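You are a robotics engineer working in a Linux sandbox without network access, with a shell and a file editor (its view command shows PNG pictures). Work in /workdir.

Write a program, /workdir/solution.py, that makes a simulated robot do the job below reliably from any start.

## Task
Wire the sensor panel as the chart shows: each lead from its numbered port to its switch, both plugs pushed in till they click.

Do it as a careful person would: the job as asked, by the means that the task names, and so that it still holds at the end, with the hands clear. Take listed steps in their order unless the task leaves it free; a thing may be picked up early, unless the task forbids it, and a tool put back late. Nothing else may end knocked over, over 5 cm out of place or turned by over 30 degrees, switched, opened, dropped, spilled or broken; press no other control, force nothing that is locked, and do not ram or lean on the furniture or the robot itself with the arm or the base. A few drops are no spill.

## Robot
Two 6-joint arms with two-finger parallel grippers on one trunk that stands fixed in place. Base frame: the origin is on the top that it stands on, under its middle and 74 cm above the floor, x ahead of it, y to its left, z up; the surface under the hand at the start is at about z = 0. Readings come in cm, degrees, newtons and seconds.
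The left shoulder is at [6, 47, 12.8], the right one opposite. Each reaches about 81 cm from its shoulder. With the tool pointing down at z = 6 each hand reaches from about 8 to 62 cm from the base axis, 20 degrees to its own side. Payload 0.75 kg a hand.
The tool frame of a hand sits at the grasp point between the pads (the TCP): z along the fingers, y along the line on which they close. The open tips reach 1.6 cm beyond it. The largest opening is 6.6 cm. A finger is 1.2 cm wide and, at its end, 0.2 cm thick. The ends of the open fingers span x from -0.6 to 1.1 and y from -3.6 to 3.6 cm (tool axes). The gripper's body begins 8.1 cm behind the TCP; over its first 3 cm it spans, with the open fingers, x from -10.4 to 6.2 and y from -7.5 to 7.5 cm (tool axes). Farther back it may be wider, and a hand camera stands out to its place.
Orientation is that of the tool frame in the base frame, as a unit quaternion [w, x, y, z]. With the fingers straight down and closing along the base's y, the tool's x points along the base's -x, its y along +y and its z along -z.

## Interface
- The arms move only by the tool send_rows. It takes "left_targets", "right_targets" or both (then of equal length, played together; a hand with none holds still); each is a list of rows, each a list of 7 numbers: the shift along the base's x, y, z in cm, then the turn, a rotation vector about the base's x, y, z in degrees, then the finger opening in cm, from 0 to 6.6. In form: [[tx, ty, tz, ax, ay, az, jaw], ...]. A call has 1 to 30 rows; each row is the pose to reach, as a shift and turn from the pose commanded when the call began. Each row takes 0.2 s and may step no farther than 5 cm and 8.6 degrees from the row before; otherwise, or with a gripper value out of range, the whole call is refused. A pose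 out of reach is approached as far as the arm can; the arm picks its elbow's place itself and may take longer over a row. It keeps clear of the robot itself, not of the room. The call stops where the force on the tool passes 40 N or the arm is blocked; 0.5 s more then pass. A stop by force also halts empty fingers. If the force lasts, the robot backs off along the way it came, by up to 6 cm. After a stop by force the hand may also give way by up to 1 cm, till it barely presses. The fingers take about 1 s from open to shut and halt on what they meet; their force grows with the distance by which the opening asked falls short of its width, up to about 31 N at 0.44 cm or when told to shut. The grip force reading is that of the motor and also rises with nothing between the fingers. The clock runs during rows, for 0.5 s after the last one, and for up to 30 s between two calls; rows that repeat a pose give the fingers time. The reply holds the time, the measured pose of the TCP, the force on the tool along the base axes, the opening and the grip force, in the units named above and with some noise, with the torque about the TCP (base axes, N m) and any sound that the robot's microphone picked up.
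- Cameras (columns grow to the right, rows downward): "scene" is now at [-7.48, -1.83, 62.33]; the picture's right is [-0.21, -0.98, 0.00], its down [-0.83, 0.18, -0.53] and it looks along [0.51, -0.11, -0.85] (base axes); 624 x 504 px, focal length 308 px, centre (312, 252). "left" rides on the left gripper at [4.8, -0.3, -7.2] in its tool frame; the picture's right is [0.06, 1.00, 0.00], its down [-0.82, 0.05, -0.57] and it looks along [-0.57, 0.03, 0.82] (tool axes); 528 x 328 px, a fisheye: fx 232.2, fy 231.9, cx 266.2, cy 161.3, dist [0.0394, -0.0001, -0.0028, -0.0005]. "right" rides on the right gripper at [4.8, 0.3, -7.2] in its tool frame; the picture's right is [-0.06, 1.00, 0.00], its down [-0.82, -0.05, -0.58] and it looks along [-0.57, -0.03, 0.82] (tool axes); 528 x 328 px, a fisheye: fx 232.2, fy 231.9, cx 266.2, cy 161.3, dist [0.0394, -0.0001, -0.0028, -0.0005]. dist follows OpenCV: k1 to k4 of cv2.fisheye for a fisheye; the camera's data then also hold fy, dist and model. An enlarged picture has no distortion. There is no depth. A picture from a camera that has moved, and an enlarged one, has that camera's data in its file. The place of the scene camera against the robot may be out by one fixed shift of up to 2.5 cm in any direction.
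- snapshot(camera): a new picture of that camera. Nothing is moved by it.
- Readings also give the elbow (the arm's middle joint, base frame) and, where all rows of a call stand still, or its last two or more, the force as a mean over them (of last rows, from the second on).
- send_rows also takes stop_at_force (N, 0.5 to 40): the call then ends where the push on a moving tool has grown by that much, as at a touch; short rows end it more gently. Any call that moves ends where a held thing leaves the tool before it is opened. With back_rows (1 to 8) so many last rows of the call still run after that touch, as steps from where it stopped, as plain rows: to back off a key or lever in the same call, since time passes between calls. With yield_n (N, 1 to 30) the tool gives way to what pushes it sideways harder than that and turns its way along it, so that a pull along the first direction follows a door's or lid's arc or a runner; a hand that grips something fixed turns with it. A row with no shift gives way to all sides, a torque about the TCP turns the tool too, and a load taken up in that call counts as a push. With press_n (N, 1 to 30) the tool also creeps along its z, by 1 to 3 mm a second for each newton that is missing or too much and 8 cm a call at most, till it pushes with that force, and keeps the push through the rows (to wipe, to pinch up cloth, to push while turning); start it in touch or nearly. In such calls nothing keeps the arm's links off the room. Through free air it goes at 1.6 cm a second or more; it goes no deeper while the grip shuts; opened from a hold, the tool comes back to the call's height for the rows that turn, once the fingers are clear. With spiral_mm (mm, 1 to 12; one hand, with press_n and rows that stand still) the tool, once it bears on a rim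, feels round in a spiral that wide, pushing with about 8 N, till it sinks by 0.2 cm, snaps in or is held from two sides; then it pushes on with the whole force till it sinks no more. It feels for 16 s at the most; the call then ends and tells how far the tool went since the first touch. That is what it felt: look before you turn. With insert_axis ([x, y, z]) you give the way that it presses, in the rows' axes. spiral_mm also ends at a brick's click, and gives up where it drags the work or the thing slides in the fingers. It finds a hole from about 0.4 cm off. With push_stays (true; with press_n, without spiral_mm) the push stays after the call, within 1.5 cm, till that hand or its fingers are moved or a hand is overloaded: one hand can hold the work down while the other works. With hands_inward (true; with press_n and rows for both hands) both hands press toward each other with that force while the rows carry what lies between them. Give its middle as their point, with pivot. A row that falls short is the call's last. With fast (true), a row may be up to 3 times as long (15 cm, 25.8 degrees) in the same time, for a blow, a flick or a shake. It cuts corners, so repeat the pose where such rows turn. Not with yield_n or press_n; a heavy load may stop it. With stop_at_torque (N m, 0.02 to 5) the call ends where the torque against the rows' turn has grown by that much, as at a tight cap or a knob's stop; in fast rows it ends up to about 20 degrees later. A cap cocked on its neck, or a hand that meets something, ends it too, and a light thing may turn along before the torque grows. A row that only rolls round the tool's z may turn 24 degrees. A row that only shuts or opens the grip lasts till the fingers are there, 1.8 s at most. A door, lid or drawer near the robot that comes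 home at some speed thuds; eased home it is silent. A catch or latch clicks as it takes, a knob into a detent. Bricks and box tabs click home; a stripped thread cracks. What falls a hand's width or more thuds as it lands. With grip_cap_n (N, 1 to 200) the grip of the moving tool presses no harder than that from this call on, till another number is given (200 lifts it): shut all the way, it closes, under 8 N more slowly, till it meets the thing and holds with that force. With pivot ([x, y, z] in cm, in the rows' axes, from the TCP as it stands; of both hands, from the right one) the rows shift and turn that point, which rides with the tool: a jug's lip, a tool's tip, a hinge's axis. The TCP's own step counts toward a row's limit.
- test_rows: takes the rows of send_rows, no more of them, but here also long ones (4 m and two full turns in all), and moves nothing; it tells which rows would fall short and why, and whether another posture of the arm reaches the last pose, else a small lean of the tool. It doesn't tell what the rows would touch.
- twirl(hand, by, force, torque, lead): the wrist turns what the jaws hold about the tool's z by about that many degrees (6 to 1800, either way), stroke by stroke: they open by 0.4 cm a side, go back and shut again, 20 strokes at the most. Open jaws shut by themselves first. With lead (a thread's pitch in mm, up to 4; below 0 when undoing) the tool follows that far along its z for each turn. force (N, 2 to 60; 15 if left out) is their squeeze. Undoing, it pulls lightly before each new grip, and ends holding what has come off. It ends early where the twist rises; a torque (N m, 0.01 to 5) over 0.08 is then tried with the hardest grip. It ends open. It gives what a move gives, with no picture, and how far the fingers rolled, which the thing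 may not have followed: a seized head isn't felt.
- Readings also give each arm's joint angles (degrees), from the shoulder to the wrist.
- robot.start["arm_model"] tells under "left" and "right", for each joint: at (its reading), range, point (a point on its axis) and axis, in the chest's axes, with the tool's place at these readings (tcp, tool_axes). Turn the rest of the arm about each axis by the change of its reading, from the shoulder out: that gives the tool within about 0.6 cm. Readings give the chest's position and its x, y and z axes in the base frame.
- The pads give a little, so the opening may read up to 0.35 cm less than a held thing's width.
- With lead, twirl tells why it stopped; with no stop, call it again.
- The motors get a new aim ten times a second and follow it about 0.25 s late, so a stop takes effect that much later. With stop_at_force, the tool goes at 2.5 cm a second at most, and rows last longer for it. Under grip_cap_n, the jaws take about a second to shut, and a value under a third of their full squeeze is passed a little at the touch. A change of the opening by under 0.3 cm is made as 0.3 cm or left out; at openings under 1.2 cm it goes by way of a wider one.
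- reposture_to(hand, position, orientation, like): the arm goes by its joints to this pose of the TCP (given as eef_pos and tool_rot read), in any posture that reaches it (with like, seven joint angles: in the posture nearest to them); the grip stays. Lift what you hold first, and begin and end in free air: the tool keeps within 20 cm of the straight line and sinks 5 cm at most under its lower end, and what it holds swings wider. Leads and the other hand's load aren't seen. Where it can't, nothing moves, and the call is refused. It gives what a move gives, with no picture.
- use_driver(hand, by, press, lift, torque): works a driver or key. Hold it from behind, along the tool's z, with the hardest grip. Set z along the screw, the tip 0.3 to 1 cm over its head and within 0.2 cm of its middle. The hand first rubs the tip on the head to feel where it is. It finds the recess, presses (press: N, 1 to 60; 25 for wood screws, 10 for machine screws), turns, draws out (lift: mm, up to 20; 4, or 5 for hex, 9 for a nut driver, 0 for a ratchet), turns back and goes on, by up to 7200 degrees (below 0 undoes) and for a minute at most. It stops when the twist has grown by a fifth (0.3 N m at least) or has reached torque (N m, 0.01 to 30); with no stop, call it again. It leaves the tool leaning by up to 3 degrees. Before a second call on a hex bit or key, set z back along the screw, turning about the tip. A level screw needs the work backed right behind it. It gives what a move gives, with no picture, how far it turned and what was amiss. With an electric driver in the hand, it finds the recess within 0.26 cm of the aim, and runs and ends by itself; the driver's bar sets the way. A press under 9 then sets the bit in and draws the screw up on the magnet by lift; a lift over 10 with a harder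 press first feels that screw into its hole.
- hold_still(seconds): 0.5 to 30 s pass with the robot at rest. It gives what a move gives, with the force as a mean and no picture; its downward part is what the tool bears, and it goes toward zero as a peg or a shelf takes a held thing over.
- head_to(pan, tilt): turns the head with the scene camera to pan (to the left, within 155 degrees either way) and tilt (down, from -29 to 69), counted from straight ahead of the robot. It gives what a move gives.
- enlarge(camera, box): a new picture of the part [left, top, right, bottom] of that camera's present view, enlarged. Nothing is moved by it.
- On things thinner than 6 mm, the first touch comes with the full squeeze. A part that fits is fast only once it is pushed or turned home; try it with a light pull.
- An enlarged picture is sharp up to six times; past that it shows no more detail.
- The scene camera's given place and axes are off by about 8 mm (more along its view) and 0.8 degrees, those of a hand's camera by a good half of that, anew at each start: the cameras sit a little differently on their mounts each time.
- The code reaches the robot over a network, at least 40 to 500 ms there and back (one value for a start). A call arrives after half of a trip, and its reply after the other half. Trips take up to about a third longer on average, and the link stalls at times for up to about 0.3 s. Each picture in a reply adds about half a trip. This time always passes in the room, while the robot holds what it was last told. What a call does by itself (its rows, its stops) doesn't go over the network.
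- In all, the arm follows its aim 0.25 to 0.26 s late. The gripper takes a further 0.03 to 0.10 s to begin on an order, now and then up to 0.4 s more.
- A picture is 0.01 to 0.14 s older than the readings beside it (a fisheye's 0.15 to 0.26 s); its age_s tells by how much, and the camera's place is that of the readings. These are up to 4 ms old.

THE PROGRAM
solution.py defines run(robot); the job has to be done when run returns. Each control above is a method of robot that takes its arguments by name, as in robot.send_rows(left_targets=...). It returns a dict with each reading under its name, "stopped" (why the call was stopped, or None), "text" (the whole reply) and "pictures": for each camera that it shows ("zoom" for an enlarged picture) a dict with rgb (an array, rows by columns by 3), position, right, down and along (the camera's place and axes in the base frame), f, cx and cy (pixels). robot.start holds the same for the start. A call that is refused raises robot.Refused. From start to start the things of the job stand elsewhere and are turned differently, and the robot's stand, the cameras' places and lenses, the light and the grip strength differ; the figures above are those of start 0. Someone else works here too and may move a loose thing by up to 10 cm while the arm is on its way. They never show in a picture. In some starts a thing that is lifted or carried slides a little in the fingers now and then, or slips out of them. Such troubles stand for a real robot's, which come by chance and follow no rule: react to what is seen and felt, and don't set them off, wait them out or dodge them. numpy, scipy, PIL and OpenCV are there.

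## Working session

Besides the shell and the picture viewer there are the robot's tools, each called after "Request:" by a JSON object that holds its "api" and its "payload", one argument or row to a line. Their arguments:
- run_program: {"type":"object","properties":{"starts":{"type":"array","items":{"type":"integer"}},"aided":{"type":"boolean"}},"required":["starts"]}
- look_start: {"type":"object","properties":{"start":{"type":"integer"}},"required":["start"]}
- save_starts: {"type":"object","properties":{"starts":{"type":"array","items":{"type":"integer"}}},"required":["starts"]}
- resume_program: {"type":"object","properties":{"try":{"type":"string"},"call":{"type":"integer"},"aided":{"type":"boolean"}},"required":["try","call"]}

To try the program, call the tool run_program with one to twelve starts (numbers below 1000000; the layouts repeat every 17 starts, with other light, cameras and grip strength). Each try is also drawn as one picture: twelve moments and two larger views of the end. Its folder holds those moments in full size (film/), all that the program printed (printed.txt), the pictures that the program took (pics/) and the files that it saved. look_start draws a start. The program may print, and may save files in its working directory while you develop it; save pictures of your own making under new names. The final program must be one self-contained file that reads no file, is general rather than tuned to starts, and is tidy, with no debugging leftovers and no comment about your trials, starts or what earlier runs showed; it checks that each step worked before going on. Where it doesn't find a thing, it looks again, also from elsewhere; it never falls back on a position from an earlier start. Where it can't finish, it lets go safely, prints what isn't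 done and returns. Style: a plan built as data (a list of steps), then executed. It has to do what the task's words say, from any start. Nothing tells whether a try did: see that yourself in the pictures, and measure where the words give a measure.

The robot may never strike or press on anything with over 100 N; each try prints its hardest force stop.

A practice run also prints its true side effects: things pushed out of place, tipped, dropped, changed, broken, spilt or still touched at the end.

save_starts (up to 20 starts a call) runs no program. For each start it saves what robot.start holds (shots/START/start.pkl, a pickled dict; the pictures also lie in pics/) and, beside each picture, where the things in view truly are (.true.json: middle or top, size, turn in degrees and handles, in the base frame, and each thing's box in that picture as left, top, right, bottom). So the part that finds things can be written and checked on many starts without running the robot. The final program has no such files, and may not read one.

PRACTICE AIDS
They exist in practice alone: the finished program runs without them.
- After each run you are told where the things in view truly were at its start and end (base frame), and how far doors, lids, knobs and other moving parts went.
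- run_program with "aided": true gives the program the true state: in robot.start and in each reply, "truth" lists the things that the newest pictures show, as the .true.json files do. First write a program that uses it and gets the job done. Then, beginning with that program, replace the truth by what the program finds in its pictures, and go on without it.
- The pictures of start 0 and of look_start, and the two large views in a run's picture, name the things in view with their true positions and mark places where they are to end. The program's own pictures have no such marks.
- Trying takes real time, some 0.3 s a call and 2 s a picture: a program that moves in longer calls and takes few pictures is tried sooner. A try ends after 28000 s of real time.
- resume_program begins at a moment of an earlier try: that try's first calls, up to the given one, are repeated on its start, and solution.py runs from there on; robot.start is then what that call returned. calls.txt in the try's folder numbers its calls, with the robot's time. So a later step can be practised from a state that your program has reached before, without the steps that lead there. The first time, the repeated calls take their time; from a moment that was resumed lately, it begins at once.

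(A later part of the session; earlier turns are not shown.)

```bash
cd /workdir && cat src/a_geom.py src/b_arm.py src/e_grasp.py
```

```text
"""Wire the sensor panel as its chart shows.

The head camera reads the chart and finds sockets and plugs; each hand's own
camera then guides the grasp and the way into the socket. Lengths are in cm,
angles in degrees, forces in N.
"""
import re
from collections import Counter
from dataclasses import dataclass
from itertools import islice, product

import cv2
import numpy as np
from scipy import ndimage
from scipy.optimize import least_squares, linear_sum_assignment
from scipy.sparse.csgraph import connected_components, dijkstra
from scipy.spatial.distance import cdist
from scipy.spatial.transform import Rotation

UP = np.array([0.0, 0.0, 1.0])


class Trouble(Exception):
    """An attempt went wrong in a way that a fresh look may mend."""


# ---------------------------------------------------------------- geometry

def unit(v):
    v = np.asarray(v, float)
    return v / np.linalg.norm(v, axis=-1, keepdims=True)


def length(v):
    return float(np.linalg.norm(v))


def wrap(angle):
    return (angle + 180) % 360 - 180


def turn(vector):
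    return Rotation.from_rotvec(np.asarray(vector, float), degrees=True).as_matrix()


def turn_vector(R):
    return Rotation.from_matrix(R).as_rotvec(degrees=True)


def about(axis, angle):
    c, s = np.cos(np.radians(angle)), np.sin(np.radians(angle))
    i, j = (axis + 1) % 3, (axis + 2) % 3
    R = np.eye(3)
    R[i, i], R[i, j], R[j, i], R[j, j] = c, -s, s, c
    return R


def level(heading):
    a = np.radians(heading)
    return np.stack([np.cos(a), np.sin(a), 0 * a], -1)


def heading_of(d):
    return float(np.degrees(np.arctan2(d[1], d[0])))


def pitch_of(d):
    return float(np.degrees(np.arcsin(d[2])))


def across(d):
    """The level direction to the left of d, and the one above it."""
    left = unit(np.cross(UP, d))
    return left, np.cross(d, left)


def aligning(a, b):
    """The shortest turn that takes direction a to direction b."""
    axis = np.cross(a, b)
    return turn(axis * np.degrees(np.arctan2(length(axis), a @ b)) / max(length(axis), 1e-9))


def tool(heading, lean, roll=0.0):
    """Fingers down, leaning toward the heading and rolled about it."""
    return about(2, heading) @ about(0, roll) @ about(1, 180 - lean)


def box_corners(low, high):
    return np.array(list(product(*zip(low, high))), float)


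# ---------------------------------------------------------------- the arm and what is in its way

SHOULDERS = {"left": np.array([6.0, 47.0, 12.8]), "right": np.array([6.0, -47.0, 12.8])}
UPPER_ARM, FOREARM, HAND, KINK, WIDE = 30.594, 30.0, 19.97, 11.31, 6.6
LIMITS = np.array([[-170, -98, 46, -120, 15, -165], [170, 66, 168, 120, 120, 165]])


def forward(side, q):
    swing = about(2, q[0])
    forearm = swing @ about(1, q[1] + q[2])
    R = forearm @ about(2, q[3]) @ about(1, q[4]) @ about(2, q[5])
    elbow = SHOULDERS[side] + UPPER_ARM * (swing @ about(1, q[1] + KINK))[:, 2]
    return elbow + FOREARM * forearm[:, 2] + HAND * R[:, 2], R


def arm_joints(side, wrist):
    """The first three joints for a place of the wrist; straight toward it where it is too far."""
    w = wrist - SHOULDERS[side]
    d = np.clip(length(w), 5, UPPER_ARM + FOREARM - 1e-3)
    upper, fore = np.degrees(np.arccos([(d * d + UPPER_ARM ** 2 - FOREARM ** 2) / (2 * d * UPPER_ARM),
                                        (d * d + FOREARM ** 2 - UPPER_ARM ** 2) / (2 * d * FOREARM)]))
    return np.array([heading_of(w), 90 - pitch_of(unit(w)) - upper - KINK, upper + fore + KINK])


def inverse(side, p, R):
    q = arm_joints(side, p - HAND * R[:, 2])
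    M = (about(2, q[0]) @ about(1, q[1] + q[2])).T @ R
    return np.r_[q, np.degrees([np.arctan2(M[1, 2], M[0, 2]), np.arccos(M[2, 2]), np.arctan2(M[2, 1], -M[2, 0])])]


def leeway(q):
    """How far the joints are from their nearest limit."""
    return min((q - LIMITS[0]).min(), (LIMITS[1] - q).min())


def cramp(side, p, R):
    """How much too close the wrist comes to its own shoulder's axis to work with ease."""
    return max(22 - length((p - HAND * R[:, 2] - SHOULDERS[side])[:2]), 0)


def joint_torques(side, q, point, force):
    """What the joints must give, in N m, to push with a force at a point of the tool's frame."""
    def place(joints):
        p, R = forward(side, joints)
        return p + R @ point

    return np.array([(place(q + k) - place(q)) @ force for k in 0.01 * np.eye(6)]) / np.radians(0.01) / 100


def block(low, high):
    """Points at most 2 cm apart that fill a box."""
    return list(product(*(np.linspace(a, b, int((b - a) / 2) + 2) for a, b in zip(low, high))))


GRIPPER_BODY = np.array(block([-2.3, -7.6, -10.6], [2.8, 7.6, -8]) + block([-11, -2.4, -14.5], [-4, 2.4, -9.5])
                        + block([3.8, -1.2, -9.7], [6.2, 1.2, -7]) + block([-3, -3, -23], [3, 3, -11]))
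FINGER = np.array([(x, y, z) for z, y, xs in [(1.6, 0.2, (-0.22, 0.8)), (0.6, 0.55, (-0.4, 0.95)), (-0.4, 1.0, (-0.6, 1.1)),
                                              (-2, 1.7, (-1.1, 1.5)), (-4, 2.55, (-1.8, 1.9)), (-6, 2.7, (-2.4, 2.4))] for x in xs])
POSTS = [((0, 0), 5.0, 4.0), ((0, 0), 3.0, 70.0)] + [(s[:2], r, h) for s in SHOULDERS.values() for r, h in ((11.3, 15.0), (7.5, 22.0))]


def gripper_points(p, R, opening):
    """Points of the gripper's body, of its fingers and of the gap between them."""
    finger = FINGER + [0, opening / 2, 0]
    return p + np.vstack([GRIPPER_BODY, *(finger * [1, side, 1] for side in (-1, -0.35, 0.35, 1))]) @ R.T


class Panel:
    """The row of sockets from left to right, what is plugged in, and the room that all of it takes."""

    def __init__(self, sockets, normal, labels):
        self.sockets, self.normal, self.labels = sockets, normal, labels
        self.left = across(normal)[0]
        self.plugged = {}

    def local(self, points):
        """Depth behind the face, place to the left of the first socket, and height."""
        return (points - self.sockets[0] * [1, 1, 0]) @ np.array([self.normal, self.left, UP]).T

    def gap(self, points):
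        return -self.local(points)[..., 0]

    def seated(self, socket):
        """The pose of a plug that is home in a socket."""
        return Plug(self.sockets[socket] - COLLAR * self.normal, self.normal)

    def hides(self, camera, points):
        """Whether the panel's boxes stand between the camera and these points."""
        eye, far = self.local(camera), self.local(points)
        crossing = eye + (far - eye) * (eye[0] / (eye[0] - far[:, :1]))
        end = self.local(self.sockets[-1])[1]
        return (far[:, 0] > 0) & (crossing[:, 2] > 0.9) & (crossing[:, 1] < 3.4) & (crossing[:, 1] > end - 3.4)

    def clearance(self, points):
        """The least distance from these points to the panel, its chart, its plugs and the robot's posts."""
        places = self.local(self.sockets)[:, 1]
        boxes = [([0, places[-1] - 2.7, 2.2], [5, 2.7, 10.7]), ([1, places[-1] - 2, 2.2], [5, 2, 12.7]),
                 ([3.5, places[-1] - 6.5, 0], [5, 6.5, 13.5]), ([6, places[-1] - 8, 0], [60, 4, 40])]
        boxes += [([-4.6, places[k] - 0.6, 4.2], [0, places[k] + 0.6, 5.6]) for k in self.plugged]
        low, high = np.moveaxis(np.array(boxes), 1, 0)
        local = self.local(points)[:, None]
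        outside = np.linalg.norm(np.maximum(np.maximum(low - local, local - high), 0), axis=-1).min()
        return min([outside] + [np.maximum(np.linalg.norm(points[:, :2] - centre, axis=1) - radius, points[:, 2] - top).min()
                                for centre, radius, top in POSTS])


BOWS = np.array([[0, 0, 0], [-4, 0, 3], [0, 0, 7], [-8, 0, 6], [6, 0, 4], [-6, 0, 0], [-12, 0, 12], [10, 0, 10], [0, 0, 18],
                 [0, 7, 5], [0, -7, 5], [-12, 0, 0]])


def route(side, start, end, panel):
    """Joint rows through free air: the wrist goes straight or in a bow, and turns evenly, early or late."""
    def room(q):
        p, R = forward(side, q)
        return -9 if p[2] < lowest or leeway(q) < least else panel.clearance(gripper_points(p, R, WIDE)) if panel else 9

    poses = forward(side, start), forward(side, end)
    a, b = (p - HAND * R[:, 2] for p, R in poses)
    lowest, least = min(8, *(p[2] - 1 for p, _ in poses)), min(-6, leeway(start) - 2, leeway(end) - 2)
    count = int(max(length(b - a) / 2.8, np.abs(end - start).max() / 6, 2))
    for wanted, pace, bow in product((2, 0.5), (0, 0.3, -0.3), BOWS):
        wanted = min(wanted, room(start) - 0.3, room(end) - 0.3)
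        path = [np.r_[arm_joints(side, a + t * (b - a) + np.sin(np.pi * t) * bow), start[3:] + (t + pace * np.sin(np.pi * t)) * (end - start)[3:]]
                for t in np.arange(1, count + 1) / count]
        if all(room(q) > wanted for q in path[:-1]):
            return path
    raise Trouble("no free way for the arm")
# ---------------------------------------------------------------- choosing poses

LEAN, TRAVEL_HEIGHT, HANG_HEIGHT, BITE = 28, 12.0, 53.0, 0.85
CORD, LEAD_SPAN, HANGING = 0.35, 44.0, 16.0  # A lead's radius, its reach, and how much of it hangs from a socket.
SPRING = 6.0  # How far a bent cord may push its plug on when that is let go.
DETOUR, FAIR = 9.0, 6.5  # Costs: of passing a lead to the other hand, and of the worst grasp that is tried without a tug.


@dataclass
class Grasp:
    """A way to take a plug or a cord: the tool is turned from its heading by skew, leans along it and rolls about it."""
    hand: Hand
    skew: float
    lean: float
    roll: float
    plug: Plug = None
    radius: float = RADIUS
    cost: float = 0.0

    def opening(self, narrow=False):
        """The opening with which the fingers come down; in a socket a plug has close neighbours."""
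        skew, play = np.radians(abs(self.skew)), 0.7 if narrow or self.plug.origin[2] > 3 else 1.3
        return 2 * self.radius / np.cos(skew) + 1.3 * np.tan(skew) + play

    def pose(self, plug, along=GRIP):
        """The pose at which the pads close on the plug with the fingertips down on the top."""
        R = tool(heading_of(plug.axis) + self.skew, self.lean + np.clip(pitch_of(plug.axis), -28, 10), self.roll)
        lowest = (box_corners([-0.52, -0.85, 1.6], [0.5, 0.85, 1.6]) @ R[2]).min()
        return plug.at(along) - R @ [0.3, 0, (lowest + BITE) / R[2, 2]], R


def awkwardness(skew, lean, roll):
    return (skew / 16) ** 2 + ((lean - LEAN) / 10) ** 2 + (roll / 9) ** 2


WAYS = sorted([*product((0, -10, 10, -20, 20, -32, 32, -45, 45), (LEAN, 22, 35, 12, 42, 0), (0, -8, 8, -15, 15)),
               *product((-20, 20, -32, 32), (35, 42), (-22, 22)), *product((0, -20, 20), (-12, -24), (0,))], key=lambda way: awkwardness(*way))


def lifted(panel, p, height):
    """A place at this height over p, drawn back if the panel is close."""
    return np.r_[p[:2], height] - np.clip(9 - panel.gap(p), 0, 3) * panel.normal


def approach(panel, p, R, distance):
    """A place on the way down to a grasp; close to the panel the hand comes aslant."""
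    return p + distance * unit(UP - R[2, 1] * R[:, 1]) - np.clip(4.5 - panel.gap(p), 0, max(distance - 1.8, 0)) * panel.normal


def grasp_room(panel, p, R, opening):
    """The least room that the gripper has at a grasp and on its way down to it."""
    stages = [(0, opening)] + [(1.8, opening), (2.8, max(opening, 4.0))] * int(panel.gap(p) < 7)
    return min(panel.clearance(gripper_points(approach(panel, p, R, distance), R, jaw)) for distance, jaw in stages)


def pose_cost(panel, side, p, R, opening, shift=0.0):
    """What speaks against working at this pose; infinite where the arm can't get there or the gripper has no room."""
    q = inverse(side, p, R)
    behind_mast = p[0] < 13 and p[1] * np.sign(SHOULDERS[side][1]) < -7
    if leeway(q) < 1 or behind_mast:
        return np.inf
    above = inverse(side, lifted(panel, p - shift, TRAVEL_HEIGHT) + shift, R)
    room = grasp_room(panel, p - shift, R, opening)
    if leeway(above) < -3 or abs(above[5] - q[5]) > 90 or room < 0.5:
        return np.inf
    return 3 * max(2.2 - room, 0) ** 2 + (max(8 - leeway(q), 0) / 5) ** 2 + max(2 - p[0], 0)


def grasps(panel, hand, plug, shift=0.0, radius=RADIUS):
    """The grasps of a lying plug or piece of cord by this hand, the least awkward first."""
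    found = []
    for way in WAYS:
        found.sort(key=lambda grasp: grasp.cost)
        while found and found[0].cost <= awkwardness(*way):
            yield found.pop(0)
        grasp = Grasp(hand, *way, plug, radius)
        grasp.cost = awkwardness(*way) + pose_cost(panel, hand.side, *grasp.pose(plug), grasp.opening(), shift)
        if grasp.cost < np.inf:
            found.append(grasp)
    yield from sorted(found, key=lambda grasp: grasp.cost)


def square_cost(panel, hand, plug):
    """What speaks against taking a plug squarely, even if it comes to lie a little turned."""
    return sum(pose_cost(panel, hand.side, *Grasp(hand, skew, LEAN, 0).pose(plug), 3.0) for skew in (0, -15, 15))


def grasp_cost(panel, hand, plug):
    """What speaks against taking a plug that may come to lie about here, by the best of a few grasps."""
    ways = [Grasp(hand, *way) for way in WAYS[:30:3]]
    costs = sorted(awkwardness(way.skew, way.lean, way.roll) + pose_cost(panel, hand.side, *way.pose(plug), 3.0) for way in ways)
    return np.minimum(costs[:4], 15).mean() + max(26 - length((plug.origin - SHOULDERS[hand.side])[:2]), 0)


def pose_for(held, target, roll=0.0):
    """The tool's pose that brings a held plug to the target."""
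    R = tool(heading_of(target.axis), LEAN)
    R = turn(roll * target.axis) @ aligning(R @ held.axis, target.axis) @ R
    return target.origin - R @ held.origin, R


def usual_hold(grasp, along=GRIP):
    """How a plug lies in the hand once the pads have closed on it and squared it."""
    plug = Plug(np.zeros(3), level(0))
    p, R = Grasp(grasp.hand, 0, grasp.lean, grasp.roll).pose(plug, along)
    return Plug(-p @ R, plug.axis @ R)


def well_held(held):
    """Whether a plug sits in the fingers so that it can be pushed, and the socket seen past it."""
    grip = held.at((0.3 - held.origin[0]) / min(held.axis[0], -0.1))
    return 17 < pitch_of(held.axis) < 39 and abs(held.axis[1]) < 0.15 and grip[2] < 1.6 and -2.3 < (grip - held.origin) @ held.axis < -0.2


def best_entry(panel, hand, socket, held=None):
    """Cost and roll of the best way for this hand to push a plug into a socket."""
    held = held or usual_hold(Grasp(hand, 0, LEAN, 0))
    ways = []
    for roll in (0, -8, 8, -16, 16, -24, 24):
        p, R = pose_for(held, panel.seated(socket), roll)
        room = panel.clearance(gripper_points(p, R, 2.0))
        reach = min(leeway(inverse(hand.side, p + step, R)) for step in (0 * UP, (TRAVEL_HEIGHT - p[2]) * UP - 7 * panel.normal))
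        cost = (roll / 10) ** 2 + (max(10 - reach, 0) / 4) ** 2 + 3 * max(1 - room, 0) ** 2
        ways.append((cost if reach > 1 and room > 0.3 else np.inf, roll))
    return min(ways)


def crowding(litter, plug):
    """What speaks against taking or laying a plug here, for the other leads that lie close."""
    points = plug.at(np.array([-3.0, -2, -1, 0, 1]))[:, :2]
    distance = np.linalg.norm(points[:, None] - litter, axis=-1).min(1, initial=9)
    return float(np.sum([0.4, 1, 1, 1, 0.4] * np.clip(2.4 - distance, 0, None) ** 2) / 2)


def best_hold(view, colour, plug, grasp):
    """The place along the plug and the opening at which the fingers keep best clear of other leads."""
    others = view.other_colours(colour)
    forward_, left = level(heading_of(plug.axis) + grasp.skew), level(heading_of(plug.axis) + grasp.skew + 90)
    ways = []
    for along, narrow in product((GRIP, GRIP + 0.5, GRIP - 0.5), (False, True)):
        reach = grasp.opening(narrow) / 2 + 0.4
        a, b = np.meshgrid(np.linspace(-1, 0.7, 10), np.r_[np.arange(0.75, reach, 0.1), -np.arange(0.75, reach, 0.1)])
        points = plug.at(along) + a[..., None] * forward_ + b[..., None] * left - 0.3 * UP
        area = sample(others, view.pixel(points)).sum() * 0.019
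        ways.append((area + 0.08 * abs(along - GRIP) + 0.06 * narrow, along, grasp.opening(narrow)))
    note("   hold", np.array(min(ways)))
    return min(ways)[1:]


def cheapest(ways, work_out):
    """Of ways given as (cost, *details), the best as (cost, result); work_out(*details) gives a further cost and the result."""
    best = np.inf, None
    for cost, *details in sorted(ways, key=lambda way: way[0]):
        if cost >= best[0]:
            break
        further, result = work_out(*details)
        if cost + further < best[0]:
            best = cost + further, result
    return best


def in_the_way(litter, start, goal):
    """Whether fingers that go along the top from start to goal would meet any of these points."""
    way, points = (goal - start)[:2], litter - start[:2]
    return bool(np.any(np.linalg.norm(points - np.outer(np.clip(points @ way / (way @ way + 1e-9), 0, 1), way), axis=1) < 1.3))


def lying(middle, heading):
    """A plug that lies level with its middle over this place."""
    return Plug(np.r_[middle[:2], RADIUS] - GRIP * level(heading), level(heading))


def trace(points, start):
    """How far along a cord each of its points lies from the given place; it may be hidden for a short way."""
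    apart = cdist(points, points)
    part = connected_components(apart < 1.3)[1]
    steps = np.where(apart < 1.3, apart, np.where((apart < 6) & (part[:, None] != part), 1.5 * apart, 0))
    return dijkstra(steps, indices=np.argmin(np.linalg.norm(points - start[:2], axis=1)))


def cord_at(points, arc, place):
    """The piece of a traced cord at a place along it, as a plug that points on along the cord; None where it is hidden."""
    behind, here, ahead = (points[np.abs(arc - place - k) < 0.8] for k in (-1.5, 0, 1.5))
    if any(len(part) < 2 or length(np.ptp(part, axis=0)) > 3 for part in (behind, here, ahead)):
        return None
    return lying(here.mean(0), heading_of(ahead.mean(0) - behind.mean(0)))


def cord_points(view, colour, allowed):
    """Where a colour covers the top, specks aside, as points on a grid."""
    labels = ndimage.label(view.mask(colour, 0.09), np.ones((3, 3)))[0]
    points = view.hit(np.argwhere((labels > 0) & (np.bincount(labels.ravel())[labels] > 15))[:, ::-1], 0.4 * UP)
    return np.unique(np.round(points[allowed(points), :2] / 0.4), axis=0) * 0.4


def find_cord(view, colour, piece, reach):
    """A piece of cord, shifted sideways to where a hand's camera sees it."""
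    mask = view.mask(colour) & (view.hsv[..., 2] > 0.25 * (colour in WOODY))
    points = view.hit(np.argwhere(depth_in(mask) > 0.1 * view.scale(piece.at(GRIP)))[:, ::-1], RADIUS * UP) - piece.at(GRIP)
    left = across(piece.axis)[0]
    aside = points[np.abs(points @ piece.axis) < 1] @ left
    if not np.any(np.abs(aside) < reach):
        raise Trouble(f"the {colour} cord isn't where it was")
    nearest = aside[np.argmin(np.abs(aside))]
    return Plug(piece.origin + aside[np.abs(aside - nearest) < 1].mean() * left, piece.axis)
```

```bash
cd /workdir && cat src/c_vision.py
```

```text
# ---------------------------------------------------------------- pictures

HUES = {"orange": (10, 37), "yellow": (40, 70), "green": (101, 157), "blue": (189, 245), "purple": (249, 305)}
WOOD, WOODY = np.array([188.0, 161.0, 130.0]), ("orange", "yellow")


def tinted_as(colour, hue):
    return (hue > HUES[colour][0]) & (hue < HUES[colour][1])


class View:
    """A distortion-free picture with its camera."""

    def __init__(self, picture, shift=0.0, gains=1.0):
        self.rgb = (picture["rgb"] * gains).astype(np.float32)
        self.f = float(picture["f"])
        self.centre = np.array([picture["cx"], picture["cy"]], float) - 0.5
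        self.position = np.array(picture["position"], float) + shift
        axes = np.array([picture["right"], picture["down"], picture["along"]], float).T
        self.axes = Rotation.from_matrix(axes).as_matrix()
        self.size = np.array(self.rgb.shape[1::-1])
        self.smooth = cv2.GaussianBlur(self.rgb, (0, 0), 0.8)
        self.hsv = cv2.cvtColor(self.smooth / 255, cv2.COLOR_RGB2HSV)
        self.masks = {}

    def pixel(self, points):
        local = (np.asarray(points) - self.position) @ self.axes
        return self.centre + self.f * local[..., :2] / np.maximum(local[..., 2:], 0.1)

    def ray(self, uv):
        n = (np.asarray(uv, float) - self.centre) / self.f
        return unit(np.concatenate([n, np.ones_like(n[..., :1])], -1) @ self.axes.T)

    def hit(self, uv, point, normal=UP):
        """Where the rays of these pixels meet a plane."""
        ray = self.ray(uv)
        return self.position + ray * (((point - self.position) @ normal) / (ray @ normal))[..., None]

    def scale(self, points):
        """Pixels to the cm at these points."""
        return self.f / ((np.asarray(points) - self.position) @ self.axes[:, 2])

    def inside(self, uv, margin=2):
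        return np.all((uv > margin) & (uv < self.size - 1 - margin), -1)

    def wood(self):
        hue, saturation, value = np.moveaxis(self.hsv, -1, 0)
        return (np.abs(hue - 34) < 11) & (saturation > 0.12) & (saturation < 0.5) & (value > 0.3)

    def gains(self):
        """The factors for red, green and blue that take out the camera's colour cast, told by the wooden top."""
        gains = WOOD / np.median(np.vstack([WOOD, self.smooth[self.wood()]]), 0)
        return gains / gains.mean()

    def mask(self, colour, leniency=0.0):
        """Where a lead's colour is, with the paler gleams that it encloses; leniency takes in other bright, pale parts."""
        hue, saturation, value = np.moveaxis(self.hsv, -1, 0)
        tinted, least = tinted_as(colour, hue) & (value > 0.13), 0.3
        if colour in WOODY:
            least = np.clip(np.median(np.r_[0.35, saturation[self.wood()]]) + 0.22, 0.47, 0.58) - 0.018 * np.clip(hue - 49, 0, 9)
        strong, cm = tinted & (saturation > least), self.f / self.position[2]
        enclosed = depth_in(depth_in(~strong) < 0.5 * cm) >= 0.5 * cm
        bright = tinted & (value > cv2.blur(value, (int(3 * cm),) * 2))
        return strong | (bright & (saturation > least - np.where(enclosed, 0.18, leniency)))

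    def other_colours(self, colour):
        self.masks = self.masks or {other: self.mask(other) for other in HUES}
        return np.any([mask for other, mask in self.masks.items() if other != colour], 0).astype(np.float32)


def sample(image, uv):
    """The image at an array of sub-pixel places."""
    flat = np.asarray(uv, np.float32).reshape(-1, 2)
    grid = np.concatenate([flat, np.zeros((-len(flat) % 512, 2), np.float32)]).reshape(-1, 512, 2)
    out = cv2.remap(image, grid, None, cv2.INTER_LINEAR, borderMode=cv2.BORDER_REPLICATE)
    return out.reshape((-1,) + image.shape[2:])[:len(flat)].reshape(uv.shape[:-1] + image.shape[2:])


def disc(diameter):
    return cv2.getStructuringElement(cv2.MORPH_ELLIPSE, (int(diameter) | 1,) * 2)


def depth_in(mask):
    return cv2.distanceTransform(mask.astype(np.uint8), cv2.DIST_L2, 5)


def distance_field(mask):
    """A function from pixels to their signed distance from the mask's border."""
    field = np.where(mask, 0.5 - depth_in(mask), depth_in(~mask) - 0.5).astype(np.float32)
    field = cv2.GaussianBlur(np.clip(field, -999, 999), (0, 0), 0.8)
    return lambda uv: ndimage.map_coordinates(field, uv.T[::-1], order=1, mode="nearest")


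def find_edges(view, points, tangents, reach):
    """For each model point: its pixel, the normal there, and the offset and strength of the strongest edge along it."""
    uv = view.pixel(points)
    along = unit(view.pixel(points + 0.01 * tangents) - uv)
    normal = along[:, ::-1] * [1, -1]
    t = np.arange(-reach, reach + 0.01, 0.5)
    line = uv[:, None] + t[:, None] * normal[:, None]
    profile = sum(sample(view.smooth, line + k * along[:, None]) for k in (-1, 0, 1)) / 3
    slope = np.linalg.norm(profile[:, 2:] - profile[:, :-2], axis=-1)
    best = np.clip(np.argmax(slope * np.exp(-0.5 * (t[1:-1] / reach) ** 2), 1), 1, slope.shape[1] - 2)
    a, b, c = (slope[np.arange(len(uv)), best + k] for k in (-1, 0, 1))
    return uv, normal, t[best + 1] + 0.5 * np.clip(0.5 * (a - c) / np.minimum(a - 2 * b + c, -1e-6), -1, 1), b


def fit_edges(view, model, x, reaches, contrast, spread=np.inf):
    """Change x till the points of model(x) lie on edges of the picture; gives x and how well they do, from 0 to 1."""
    prior = np.ones(len(x)) / np.square(spread)
    for reach in reaches:
        uv, normal, miss, strength = find_edges(view, *model(x), reach)
        weight = np.clip(strength / contrast, 0, 1) * view.inside(uv)
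        J = np.stack([np.sum((view.pixel(model(x + k)[0]) - uv) * normal, 1) / 1e-4 for k in 1e-4 * np.eye(len(x))], 1)
        step = np.zeros(len(x))
        for _ in range(5):
            w = weight / (1 + ((miss - J @ step) / max(reach / 6, 0.5)) ** 2)
            step = np.linalg.solve(J.T @ (w[:, None] * J) + np.diag(prior + 1), J.T @ (w * miss) - prior * x)
        x, miss = x + step, miss - J @ step
    return x, float(np.mean(weight / (1 + (miss / 0.6) ** 2)))


def fit_fingers(view, p, R, width):
    """The shift of a hand's camera, in tool axes, that puts the fingers where the picture shows them."""
    a, b, c = np.array([[0.8, 0, 1.6], [-0.22, 0, 1.6], [-0.59, 0, -0.4]])
    edge = np.r_[np.linspace(a, b, 10)[1:-1], np.linspace(b, c, 15)[1:]]
    along = np.r_[[unit(b - a)] * 8, [unit(c - b)] * 14]
    points = np.r_[edge + [0, width / 2, 0], edge - [0, width / 2, 0]]
    grey = view.smooth.max(-1)
    dark, light = np.percentile(grey, [4, 70])
    distance = distance_field(grey < dark + 0.45 * (light - dark))

    def model(x):
        return p + (points - x) @ R.T, np.r_[along, along] @ R.T

    shift = np.zeros(3)
    for pixels in (20, 5, 1):
        shift = least_squares(lambda x: np.r_[distance(view.pixel(model(x)[0])), x], shift, loss="cauchy", f_scale=pixels).x
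    return fit_edges(view, model, shift, (3, 2), 8)


# ---------------------------------------------------------------- plugs

# Along a plug, from the joint of its coloured body and its metal collar.
RADIUS, BODY, CONE, COLLAR, TIP, GRIP = 0.7, 2.43, 0.965, 1.12, 2.22, -1.3
OUTLINE = 999


@dataclass
class Plug:
    origin: np.ndarray
    axis: np.ndarray
    score: float = 0.0

    def at(self, s):
        return self.origin + np.multiply.outer(s, self.axis)


def plug_edges(held):
    """Rows of (bounds the colour, place along the axis, radius, angle from the camera's side)."""
    span = np.linspace
    near, far = span(-60, 60, 13), np.r_[span(95, 122, 5), span(-122, -95, 5)]
    side = np.r_[span(-2.35, -2.05, 4), span(-0.25, -0.1, 2)] if held else span(-2.35, -0.15, 12)
    t = span(0.35, 0.9, 6)
    cone = -BODY - t * CONE, 0.508 - 0.178 * t
    parts = [(1, side, RADIUS, OUTLINE), (1, side, RADIUS, -OUTLINE), (1, *cone, OUTLINE), (1, *cone, -OUTLINE),
             (1, 0, 0.687, span(-70, 70, 21)), (1, 0.068 - BODY, RADIUS, far),
             (1, -BODY - CONE, 0.33, np.r_[span(100, 118, 3), span(-118, -100, 3)]),
             (0, 0.068 - BODY, RADIUS, near), (0, -BODY, 0.665, near), (0, -BODY, 0.508, near),
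             (0, -BODY - CONE, 0.33, near[::2]), (0, 0.994, 0.74, near), (0, 2.1, 0.383, span(-55, 55, 9))]
    return np.vstack([np.column_stack(np.broadcast_arrays(*part)) for part in parts])


def plug_points(camera, plug, edges):
    """The model's edge points and their tangents, as seen from the camera."""
    _, s, radius, angle = edges.T
    toward = camera - plug.origin
    toward = toward - (toward @ plug.axis) * plug.axis
    limb = np.abs(angle) == OUTLINE
    a = np.where(limb, np.sign(angle) * np.arccos(np.minimum(radius / length(toward), 1)), np.radians(angle))
    out = np.outer(np.cos(a), unit(toward)) + np.outer(np.sin(a), np.cross(plug.axis, unit(toward)))
    return plug.at(s) + radius[:, None] * out, np.where(limb[:, None], plug.axis, np.cross(plug.axis, out))


def fit_plug(view, colour, guess, held=False):
    """A plug's pose from a close view: first by its colour's border, then by all its edges."""
    edges = plug_edges(held)
    border = edges[:, 0] > 0
    mask, saturation = view.mask(colour), view.hsv[..., 1]
    if colour in WOODY and mask.any():
        mask &= saturation > 0.8 * np.median(saturation[mask])
    distance = distance_field(mask)
    left, above = across(guess.axis)

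    def pose(x, score=0.0):
        return Plug(guess.origin + x[:3], unit(guess.axis + x[3] * left + x[4] * above), score)

    def model(x):
        return plug_points(view.position, pose(x), edges)

    def off_border(x):
        uv = view.pixel(model(x)[0][border])
        return np.r_[distance(uv) * view.inside(uv), x[4] / np.radians(10), 0.3 * x[:3]]

    def refined(x, reaches):
        return fit_edges(view, model, x, reaches, np.where(border, 8, 4))

    coarse = np.zeros(5)
    for cm in (0.3, 0.08, 0):
        coarse = least_squares(off_border, coarse, loss="cauchy", f_scale=max(cm * view.scale(guess.origin), 1),
                               x_scale=[1, 1, 1, 0.3, 0.3], max_nfev=25).x
    fits = [refined(coarse + [0, 0, 0, 0, tilt], (3, 2, 2)) for tilt in np.radians([0, -2, 2, -4, 4])]
    fits += [refined(start, (10, 6, 3, 2, 2)) for start in (coarse, np.zeros(5))]
    x, score = max(fits, key=lambda fit: fit[1])
    if score < 0.6:
        ray = unit(guess.origin - view.position)
        fits += [refined(x + np.r_[depth * ray, 0, tilt], (5, 3, 2, 2)) for depth in (-0.3, -0.15, 0, 0.15, 0.3) for tilt in np.radians([-3, -1, 1, 3])]
    return pose(*max(fits, key=lambda fit: fit[1]))


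def covered(view, colour, plug, back, front, aside=0.0):
    """How much of a line along the top of a plug, between two places, shows the colour of other leads."""
    left, above = across(plug.axis)
    line = plug.at(np.arange(back, front, 0.1)) + 0.35 * above + aside * left
    return 0.1 * sample(view.other_colours(colour), view.pixel(line)).sum()


def crossed(view, colour, plug, back):
    """Whether another lead lies across a plug, between its tip and a place along it, or along one of its flanks."""
    flanks = (covered(view, colour, plug, -BODY, 0.9, aside) for aside in (-0.45, 0.45))
    return covered(view, colour, plug, back, TIP - 0.1) > 0.25 or max(flanks) > 0.6


def lying_plugs(view, colour, allowed, height=RADIUS):
    """Plugs of a colour that lie level where allowed(points) holds, best first."""
    mask = view.mask(colour)
    thick = depth_in(mask)
    v, u = np.nonzero(thick > 1)
    seeds = view.hit(np.c_[u, v], height * UP)
    seeds = seeds[(thick[v, u] > 0.36 * view.scale(seeds)) & (view.scale(seeds) > 0) & allowed(seeds)]
    if not len(seeds):
        return []
    seeds = seeds[np.unique(np.round(seeds[:, :2] / 0.3), axis=0, return_index=True)[1]]
    seeds = seeds[::len(seeds) // 400 + 1]
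    paint = cv2.GaussianBlur(mask.astype(np.float32), (0, 0), 0.6)
    metal = np.clip((0.45 - view.hsv[..., 1]) / 0.3, 0, 1).astype(np.float32) * (1 - paint)
    # Probes: along the axis, beside it, toward the camera, weight of colour, weight of metal.
    probes = np.array([(s, side, 0, 1, 0) for s in (-2.3, -1.8, -1.3, -0.8, -0.3) for side in (-0.48, 0, 0.48)]
                      + [(s, side, 0, -1, 0) for s in (-3.2, -2.2, -1.2, -0.2) for side in (-0.98, 0.98)]
                      + [(s, 0, 0, 1, 0) for s in (-2.8, -3.2, -3.7, -4.2)]
                      + [(s, side, 0.6, -1.5, 0.7) for s in (0.25, 0.8) for side in (-0.4, 0, 0.4)]
                      + [(1.6, 0, 0.35, -2, 0.5), (-0.2, 0, 0.7, 2, 0)])

    def score(middles, headings):
        axis = level(headings)
        side = unit(np.cross(axis, view.position - middles))
        points = (middles[:, None] + (probes[:, :1] - GRIP) * axis[:, None] + probes[:, 1:2] * side[:, None]
                  + probes[:, 2:3] * np.cross(side, axis)[:, None])
        uv = view.pixel(points)
        total = sample(paint, uv) @ probes[:, 3] + sample(metal, uv) @ probes[:, 4]
        return total / np.maximum(probes[:, 3:], 0).sum() * view.inside(uv[:, 7])

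    headings = np.arange(-180, 180, 15.0)
    scores = score(np.repeat(seeds, len(headings), 0), np.tile(headings, len(seeds))).reshape(len(seeds), -1)
    steps = np.array(list(product((-1, 0, 1), repeat=3)))
    plugs = []
    while len(plugs) < 4 and scores.max() > 0.3:
        i, j = np.unravel_index(np.argmax(scores), scores.shape)
        middle, heading = seeds[i], headings[j]
        for size in (0.2, 0.15, 0.1, 0.05):
            middles, turned = middle + steps * [size, size, 0], heading + 35 * size * steps[:, 2]
            near = score(middles, turned)
            best = near > near.max() - 0.01
            middle, heading = middles[best].mean(0), turned[best].mean()
        plugs.append(Plug(middle - GRIP * level(heading), level(heading), float(near.max())))
        scores[np.linalg.norm(seeds - seeds[i], axis=1) < 2.2] = 0
    return sorted(plugs, key=lambda plug: -plug.score)


# ---------------------------------------------------------------- sockets

RING, HOLE, SOCKET_HEIGHT = 0.9365, 0.44, 5.0


def find_holes(view, point):
    """Dark round holes about as far away as the point, placed by their apparent size."""
    scale = view.scale(point)
    grey = view.smooth.max(-1)
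    around = cv2.morphologyEx(grey, cv2.MORPH_CLOSE, disc(1.3 * scale))
    holes = []
    for share in (0.55, 0.4, 0.7):
        dark = (grey < share * around).astype(np.uint8)
        for contour in cv2.findContours(dark, cv2.RETR_EXTERNAL, cv2.CHAIN_APPROX_NONE)[0]:
            if len(contour) < 10:
                continue
            centre, sides, _ = cv2.fitEllipse(contour)
            small, large = sorted(sides)
            if (0.5 < large / (2 * HOLE * scale) < 1.5 and small > 0.4 * large
                    and abs(cv2.contourArea(contour) / (np.pi * small * large / 4) - 1) < 0.08
                    and all(length(centre - view.pixel(other)) > large / 2 for other in holes)):
                holes.append(view.position + view.ray(centre) * view.f * 2 * HOLE / large)
    return np.reshape(holes, (-1, 3))


def ringed(view, centres, normal):
    """Whether a grey ring lies round each of these places on the panel's face."""
    left, above = across(normal)
    a = np.radians(np.arange(0, 360, 20))[:, None]
    uv = view.pixel(centres[:, None] + 0.7 * (np.cos(a) * left + np.sin(a) * above))
    colours = sample(view.smooth, uv)
    hole = sample(view.smooth, view.pixel(centres)).max(-1)[:, None]
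    pale = (colours.min(-1) > 0.55 * colours.max(-1)) & (colours.max(-1) > 1.3 * hole)
    return pale.mean(1) > 0.75


def fit_ring(view, centre, normal, tilt_spread, arc=(0, 360)):
    """Centre and normal of a socket from the edges of its ring and its hole, and how well they fit."""
    left, above = across(normal)
    outer, inner = np.arange(*arc, 5.0), np.arange(*arc, 10.0)
    a = np.radians(np.r_[outer, inner])[:, None]
    radius = np.repeat([RING, HOLE], [len(outer), len(inner)])[:, None]

    def facing(x):
        return unit(normal + x[3] * left + x[4] * above)

    def model(x):
        u, v = across(facing(x))
        return centre + x[:3] + radius * (np.cos(a) * u + np.sin(a) * v), np.cos(a) * v - np.sin(a) * u

    reaches = [max(cm * view.scale(centre), 2.5) for cm in (0.2, 0.12, 0.06, 0)]
    x, score = fit_edges(view, model, np.zeros(5), reaches, 4, [1, 1, 1, *np.radians([tilt_spread] * 2)])
    return centre + x[:3], facing(x), score


def vacant(view, colour, home):
    """Whether the socket's hole shows, or no coloured body, where a plug should sit."""
    centre, paint = home.at(COLLAR), cv2.dilate(view.mask(colour).astype(np.float32), disc(0.5 * view.scale(home.origin)))
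    holes = [hole for hole in view.hit(view.pixel(find_holes(view, centre)), centre, home.axis) if length(hole - centre) < 0.5]
    body = sample(paint, view.pixel(home.at(np.linspace(-0.4, -BODY, 8))))
    return body.mean() < 0.35 or any(ringed(view, hole[None], home.axis) for hole in holes)


def find_sockets(views, near):
    """The row of sockets from left to right, the view that shows each, and the way into them."""
    found = []
    for view in views:
        centres = view.hit(view.pixel(find_holes(view, near)), SOCKET_HEIGHT * UP)
        if len(centres):
            found += [(c, view) for c in centres[ringed(view, centres, level(0))]]
    points = np.reshape([c for c, _ in found], (-1, 3))
    rows = [np.abs((points - a) @ across(unit(b - a))[0]) < 0.4
            for a, b in product(points, points) if b[1] - a[1] > 15]
    if not rows:
        raise Trouble("no row of sockets in view")
    row = max(rows, key=np.sum)
    sockets = []
    for centre, view in sorted((f for f, ok in zip(found, row) if ok), key=lambda f: -f[0][1]):
        whole = view.inside(view.pixel(centre + box_corners([0, -3, 0], [0, 3, 4]))).all()
        if whole and not (sockets and length(centre - sockets[-1][0]) < 1.5):
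            sockets.append((centre, view))
    slope = np.polyfit(points[row, 1], points[row, 0], 1)[0]
    return sockets, unit([1, -slope, 0])


# ---------------------------------------------------------------- reading

GLARE = 4  # The bright chart's red is cut off in a picture, which raises its warm hues.


def glyph(patch, framed=False):
    """The print on a plain patch, cut to its bounds, at a few slants; compared by dot product."""
    ink = np.linalg.norm(patch - np.median(patch, (0, 1)), axis=-1)
    ink = np.clip(ink / np.percentile(ink, 97), 0, 1).astype(np.float32)
    labels = ndimage.label(ink > 0.55)[0]
    rows, columns = ink.shape
    middle = np.intersect1d(labels[int(0.4 * rows):int(0.6 * rows)], labels[:, int(0.1 * columns):int(0.9 * columns)])
    rim = np.r_[0, labels[:, 0], labels[:, -1], np.union1d(labels[:2], labels[-2:]) * framed]
    v, u = np.nonzero(np.isin(labels, np.setdiff1d(middle, rim)))
    if len(v) < 10:
        raise Trouble("a label can't be read")
    forms = []
    for slant in (-0.12, -0.06, 0, 0.06, 0.12):
        upright = u - slant * v
        x, y = np.meshgrid(np.linspace(upright.min(), upright.max(), 64), np.linspace(v.min(), v.max(), 24))
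        form = cv2.GaussianBlur(sample(ink, np.stack([x + slant * y, y], -1)), (0, 0), 1.2).ravel()
        forms.append(unit(form - form.mean()))
    return np.array(forms)


def socket_label(view, centre, normal):
    """Whether a socket is a port of the yellow hub, and the print above it."""
    left = across(normal)[0]

    def patch(half_width):
        u, v = np.meshgrid(np.arange(half_width, -half_width, -0.04), np.arange(3.8, 1.05, -0.04))
        return view.pixel(centre + u[..., None] * left + v[..., None] * UP)

    port = sample(view.mask("yellow").astype(np.float32), patch(1.4)).mean() > 0.5
    return port, glyph(sample(view.rgb, patch(1.4 if port else 2.7)), framed=not port)


def sockets_in(view, near, normal, labels):
    """The sockets in a close view as (centre, normal, index of its label or None)."""
    found = []
    for hole in find_holes(view, near):
        fits = [fit_ring(view, start, normal, 5) for start in (hole, view.hit(view.pixel(hole), near, normal))]
        centre, facing, score = max(fits, key=lambda fit: fit[2])
        if score > 0.45 and abs(centre[2] - SOCKET_HEIGHT) < 2.5:
            try:
                port, forms = socket_label(view, centre, normal)
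                likeness = [(forms @ label.T).max() * (kind == port) for kind, label in labels]
            except Trouble:
                likeness = [0]
            note("   socket", centre - near, int(np.argmax(likeness)), float(max(likeness)))
            found.append((centre, facing, np.argmax(likeness) if max(likeness) > 0.9 else None))
    return found


def plates(view, mask, scale, least_width, most_width):
    """Printed rectangles in a mask from top to bottom, each as (middle pixel, glyph)."""
    out = []
    whole = cv2.morphologyEx(mask.astype(np.uint8), cv2.MORPH_CLOSE, np.ones((1, int(0.8 * scale) | 1)))
    for contour in cv2.findContours(whole, cv2.RETR_LIST, cv2.CHAIN_APPROX_SIMPLE)[0]:
        if not 8 < cv2.contourArea(contour) / scale ** 2 < 150:
            continue
        filled = cv2.drawContours(np.zeros(mask.shape, np.uint8), [contour], 0, 1, -1)
        v, u = np.nonzero(cv2.morphologyEx(filled, cv2.MORPH_OPEN, np.ones((int(2.6 * scale) | 1, 3))))
        if not len(v) or mask[v, u].mean() < 0.5:
            continue
        corners = np.array([(u[k], v[k]) for k in (np.argmin(u + v), np.argmax(u - v), np.argmax(u + v), np.argmin(u - v))], np.float32)
        if not least_width < length(corners[1] - corners[0]) / scale < most_width or np.ptp(v) > 7.5 * scale:
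            continue
        frame = np.float32([[-1, -1], [120, -1], [120, 60], [-1, 60]])
        patch = cv2.warpPerspective(view.rgb, cv2.getPerspectiveTransform(corners, frame), (120, 60))
        out.append((corners.mean(0), patch))
    return sorted(out, key=lambda plate: plate[0][1])


def read_chart(view, near):
    """The chart's rows as (colour, port's glyph, switch's glyph)."""
    scale, whiteness = view.scale(near), view.smooth.min(-1)
    paper = np.median(view.smooth[whiteness >= np.percentile(whiteness, 88)], 0)
    hue, saturation, grey = np.moveaxis(cv2.cvtColor(view.smooth / paper, cv2.COLOR_RGB2HSV), -1, 0)
    masks = {colour: (tinted_as(colour, hue - GLARE) & (saturation > 0.25)).astype(np.float32) for colour in HUES}
    dark = (grey < 0.62 * cv2.morphologyEx(grey, cv2.MORPH_CLOSE, np.ones((int(7 * scale), 1)))) & (saturation < 0.5)
    ports, switches = plates(view, masks["yellow"] > 0, scale, 3, 8), plates(view, dark, scale, 7, 14)
    rows = []
    for colour, mask in masks.items():
        band = cv2.dilate(mask, np.ones((int(2.4 * scale) | 1, 1)))
        lines = [(sample(band, np.linspace(a[0], b[0], 40)[7:30]).mean(), a[1], b[1])
                 for a, b in product(ports, switches) if b[0][0] - a[0][0] > 15 * scale]
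        share, port, switch = max(lines, key=lambda line: line[0], default=(0, None, None))
        if share > 0.7:
            rows.append((colour, glyph(port), glyph(switch)))
    if not rows or len(rows) < len(ports):
        raise Trouble("the chart can't be read")
    return rows


def match_labels(printed, labels):
    """For each printed glyph the key of the label that looks like it."""
    keys = list(labels)
    if len(keys) < len(printed):
        raise Trouble("not all sockets were found")
    likeness = np.array([[(forms @ labels[key].T).max() for key in keys] for forms in printed])
    rows, columns = linear_sum_assignment(-likeness)
    note('likeness', np.sort(likeness, 1)[:, -2:].ravel())
    by_elimination = int(len(keys) == len(printed) > 1)
    if np.sort(likeness[rows, columns])[by_elimination] < 0.5:
        raise Trouble("the chart's labels don't match the panel's")
    return [keys[c] for c in columns]
```

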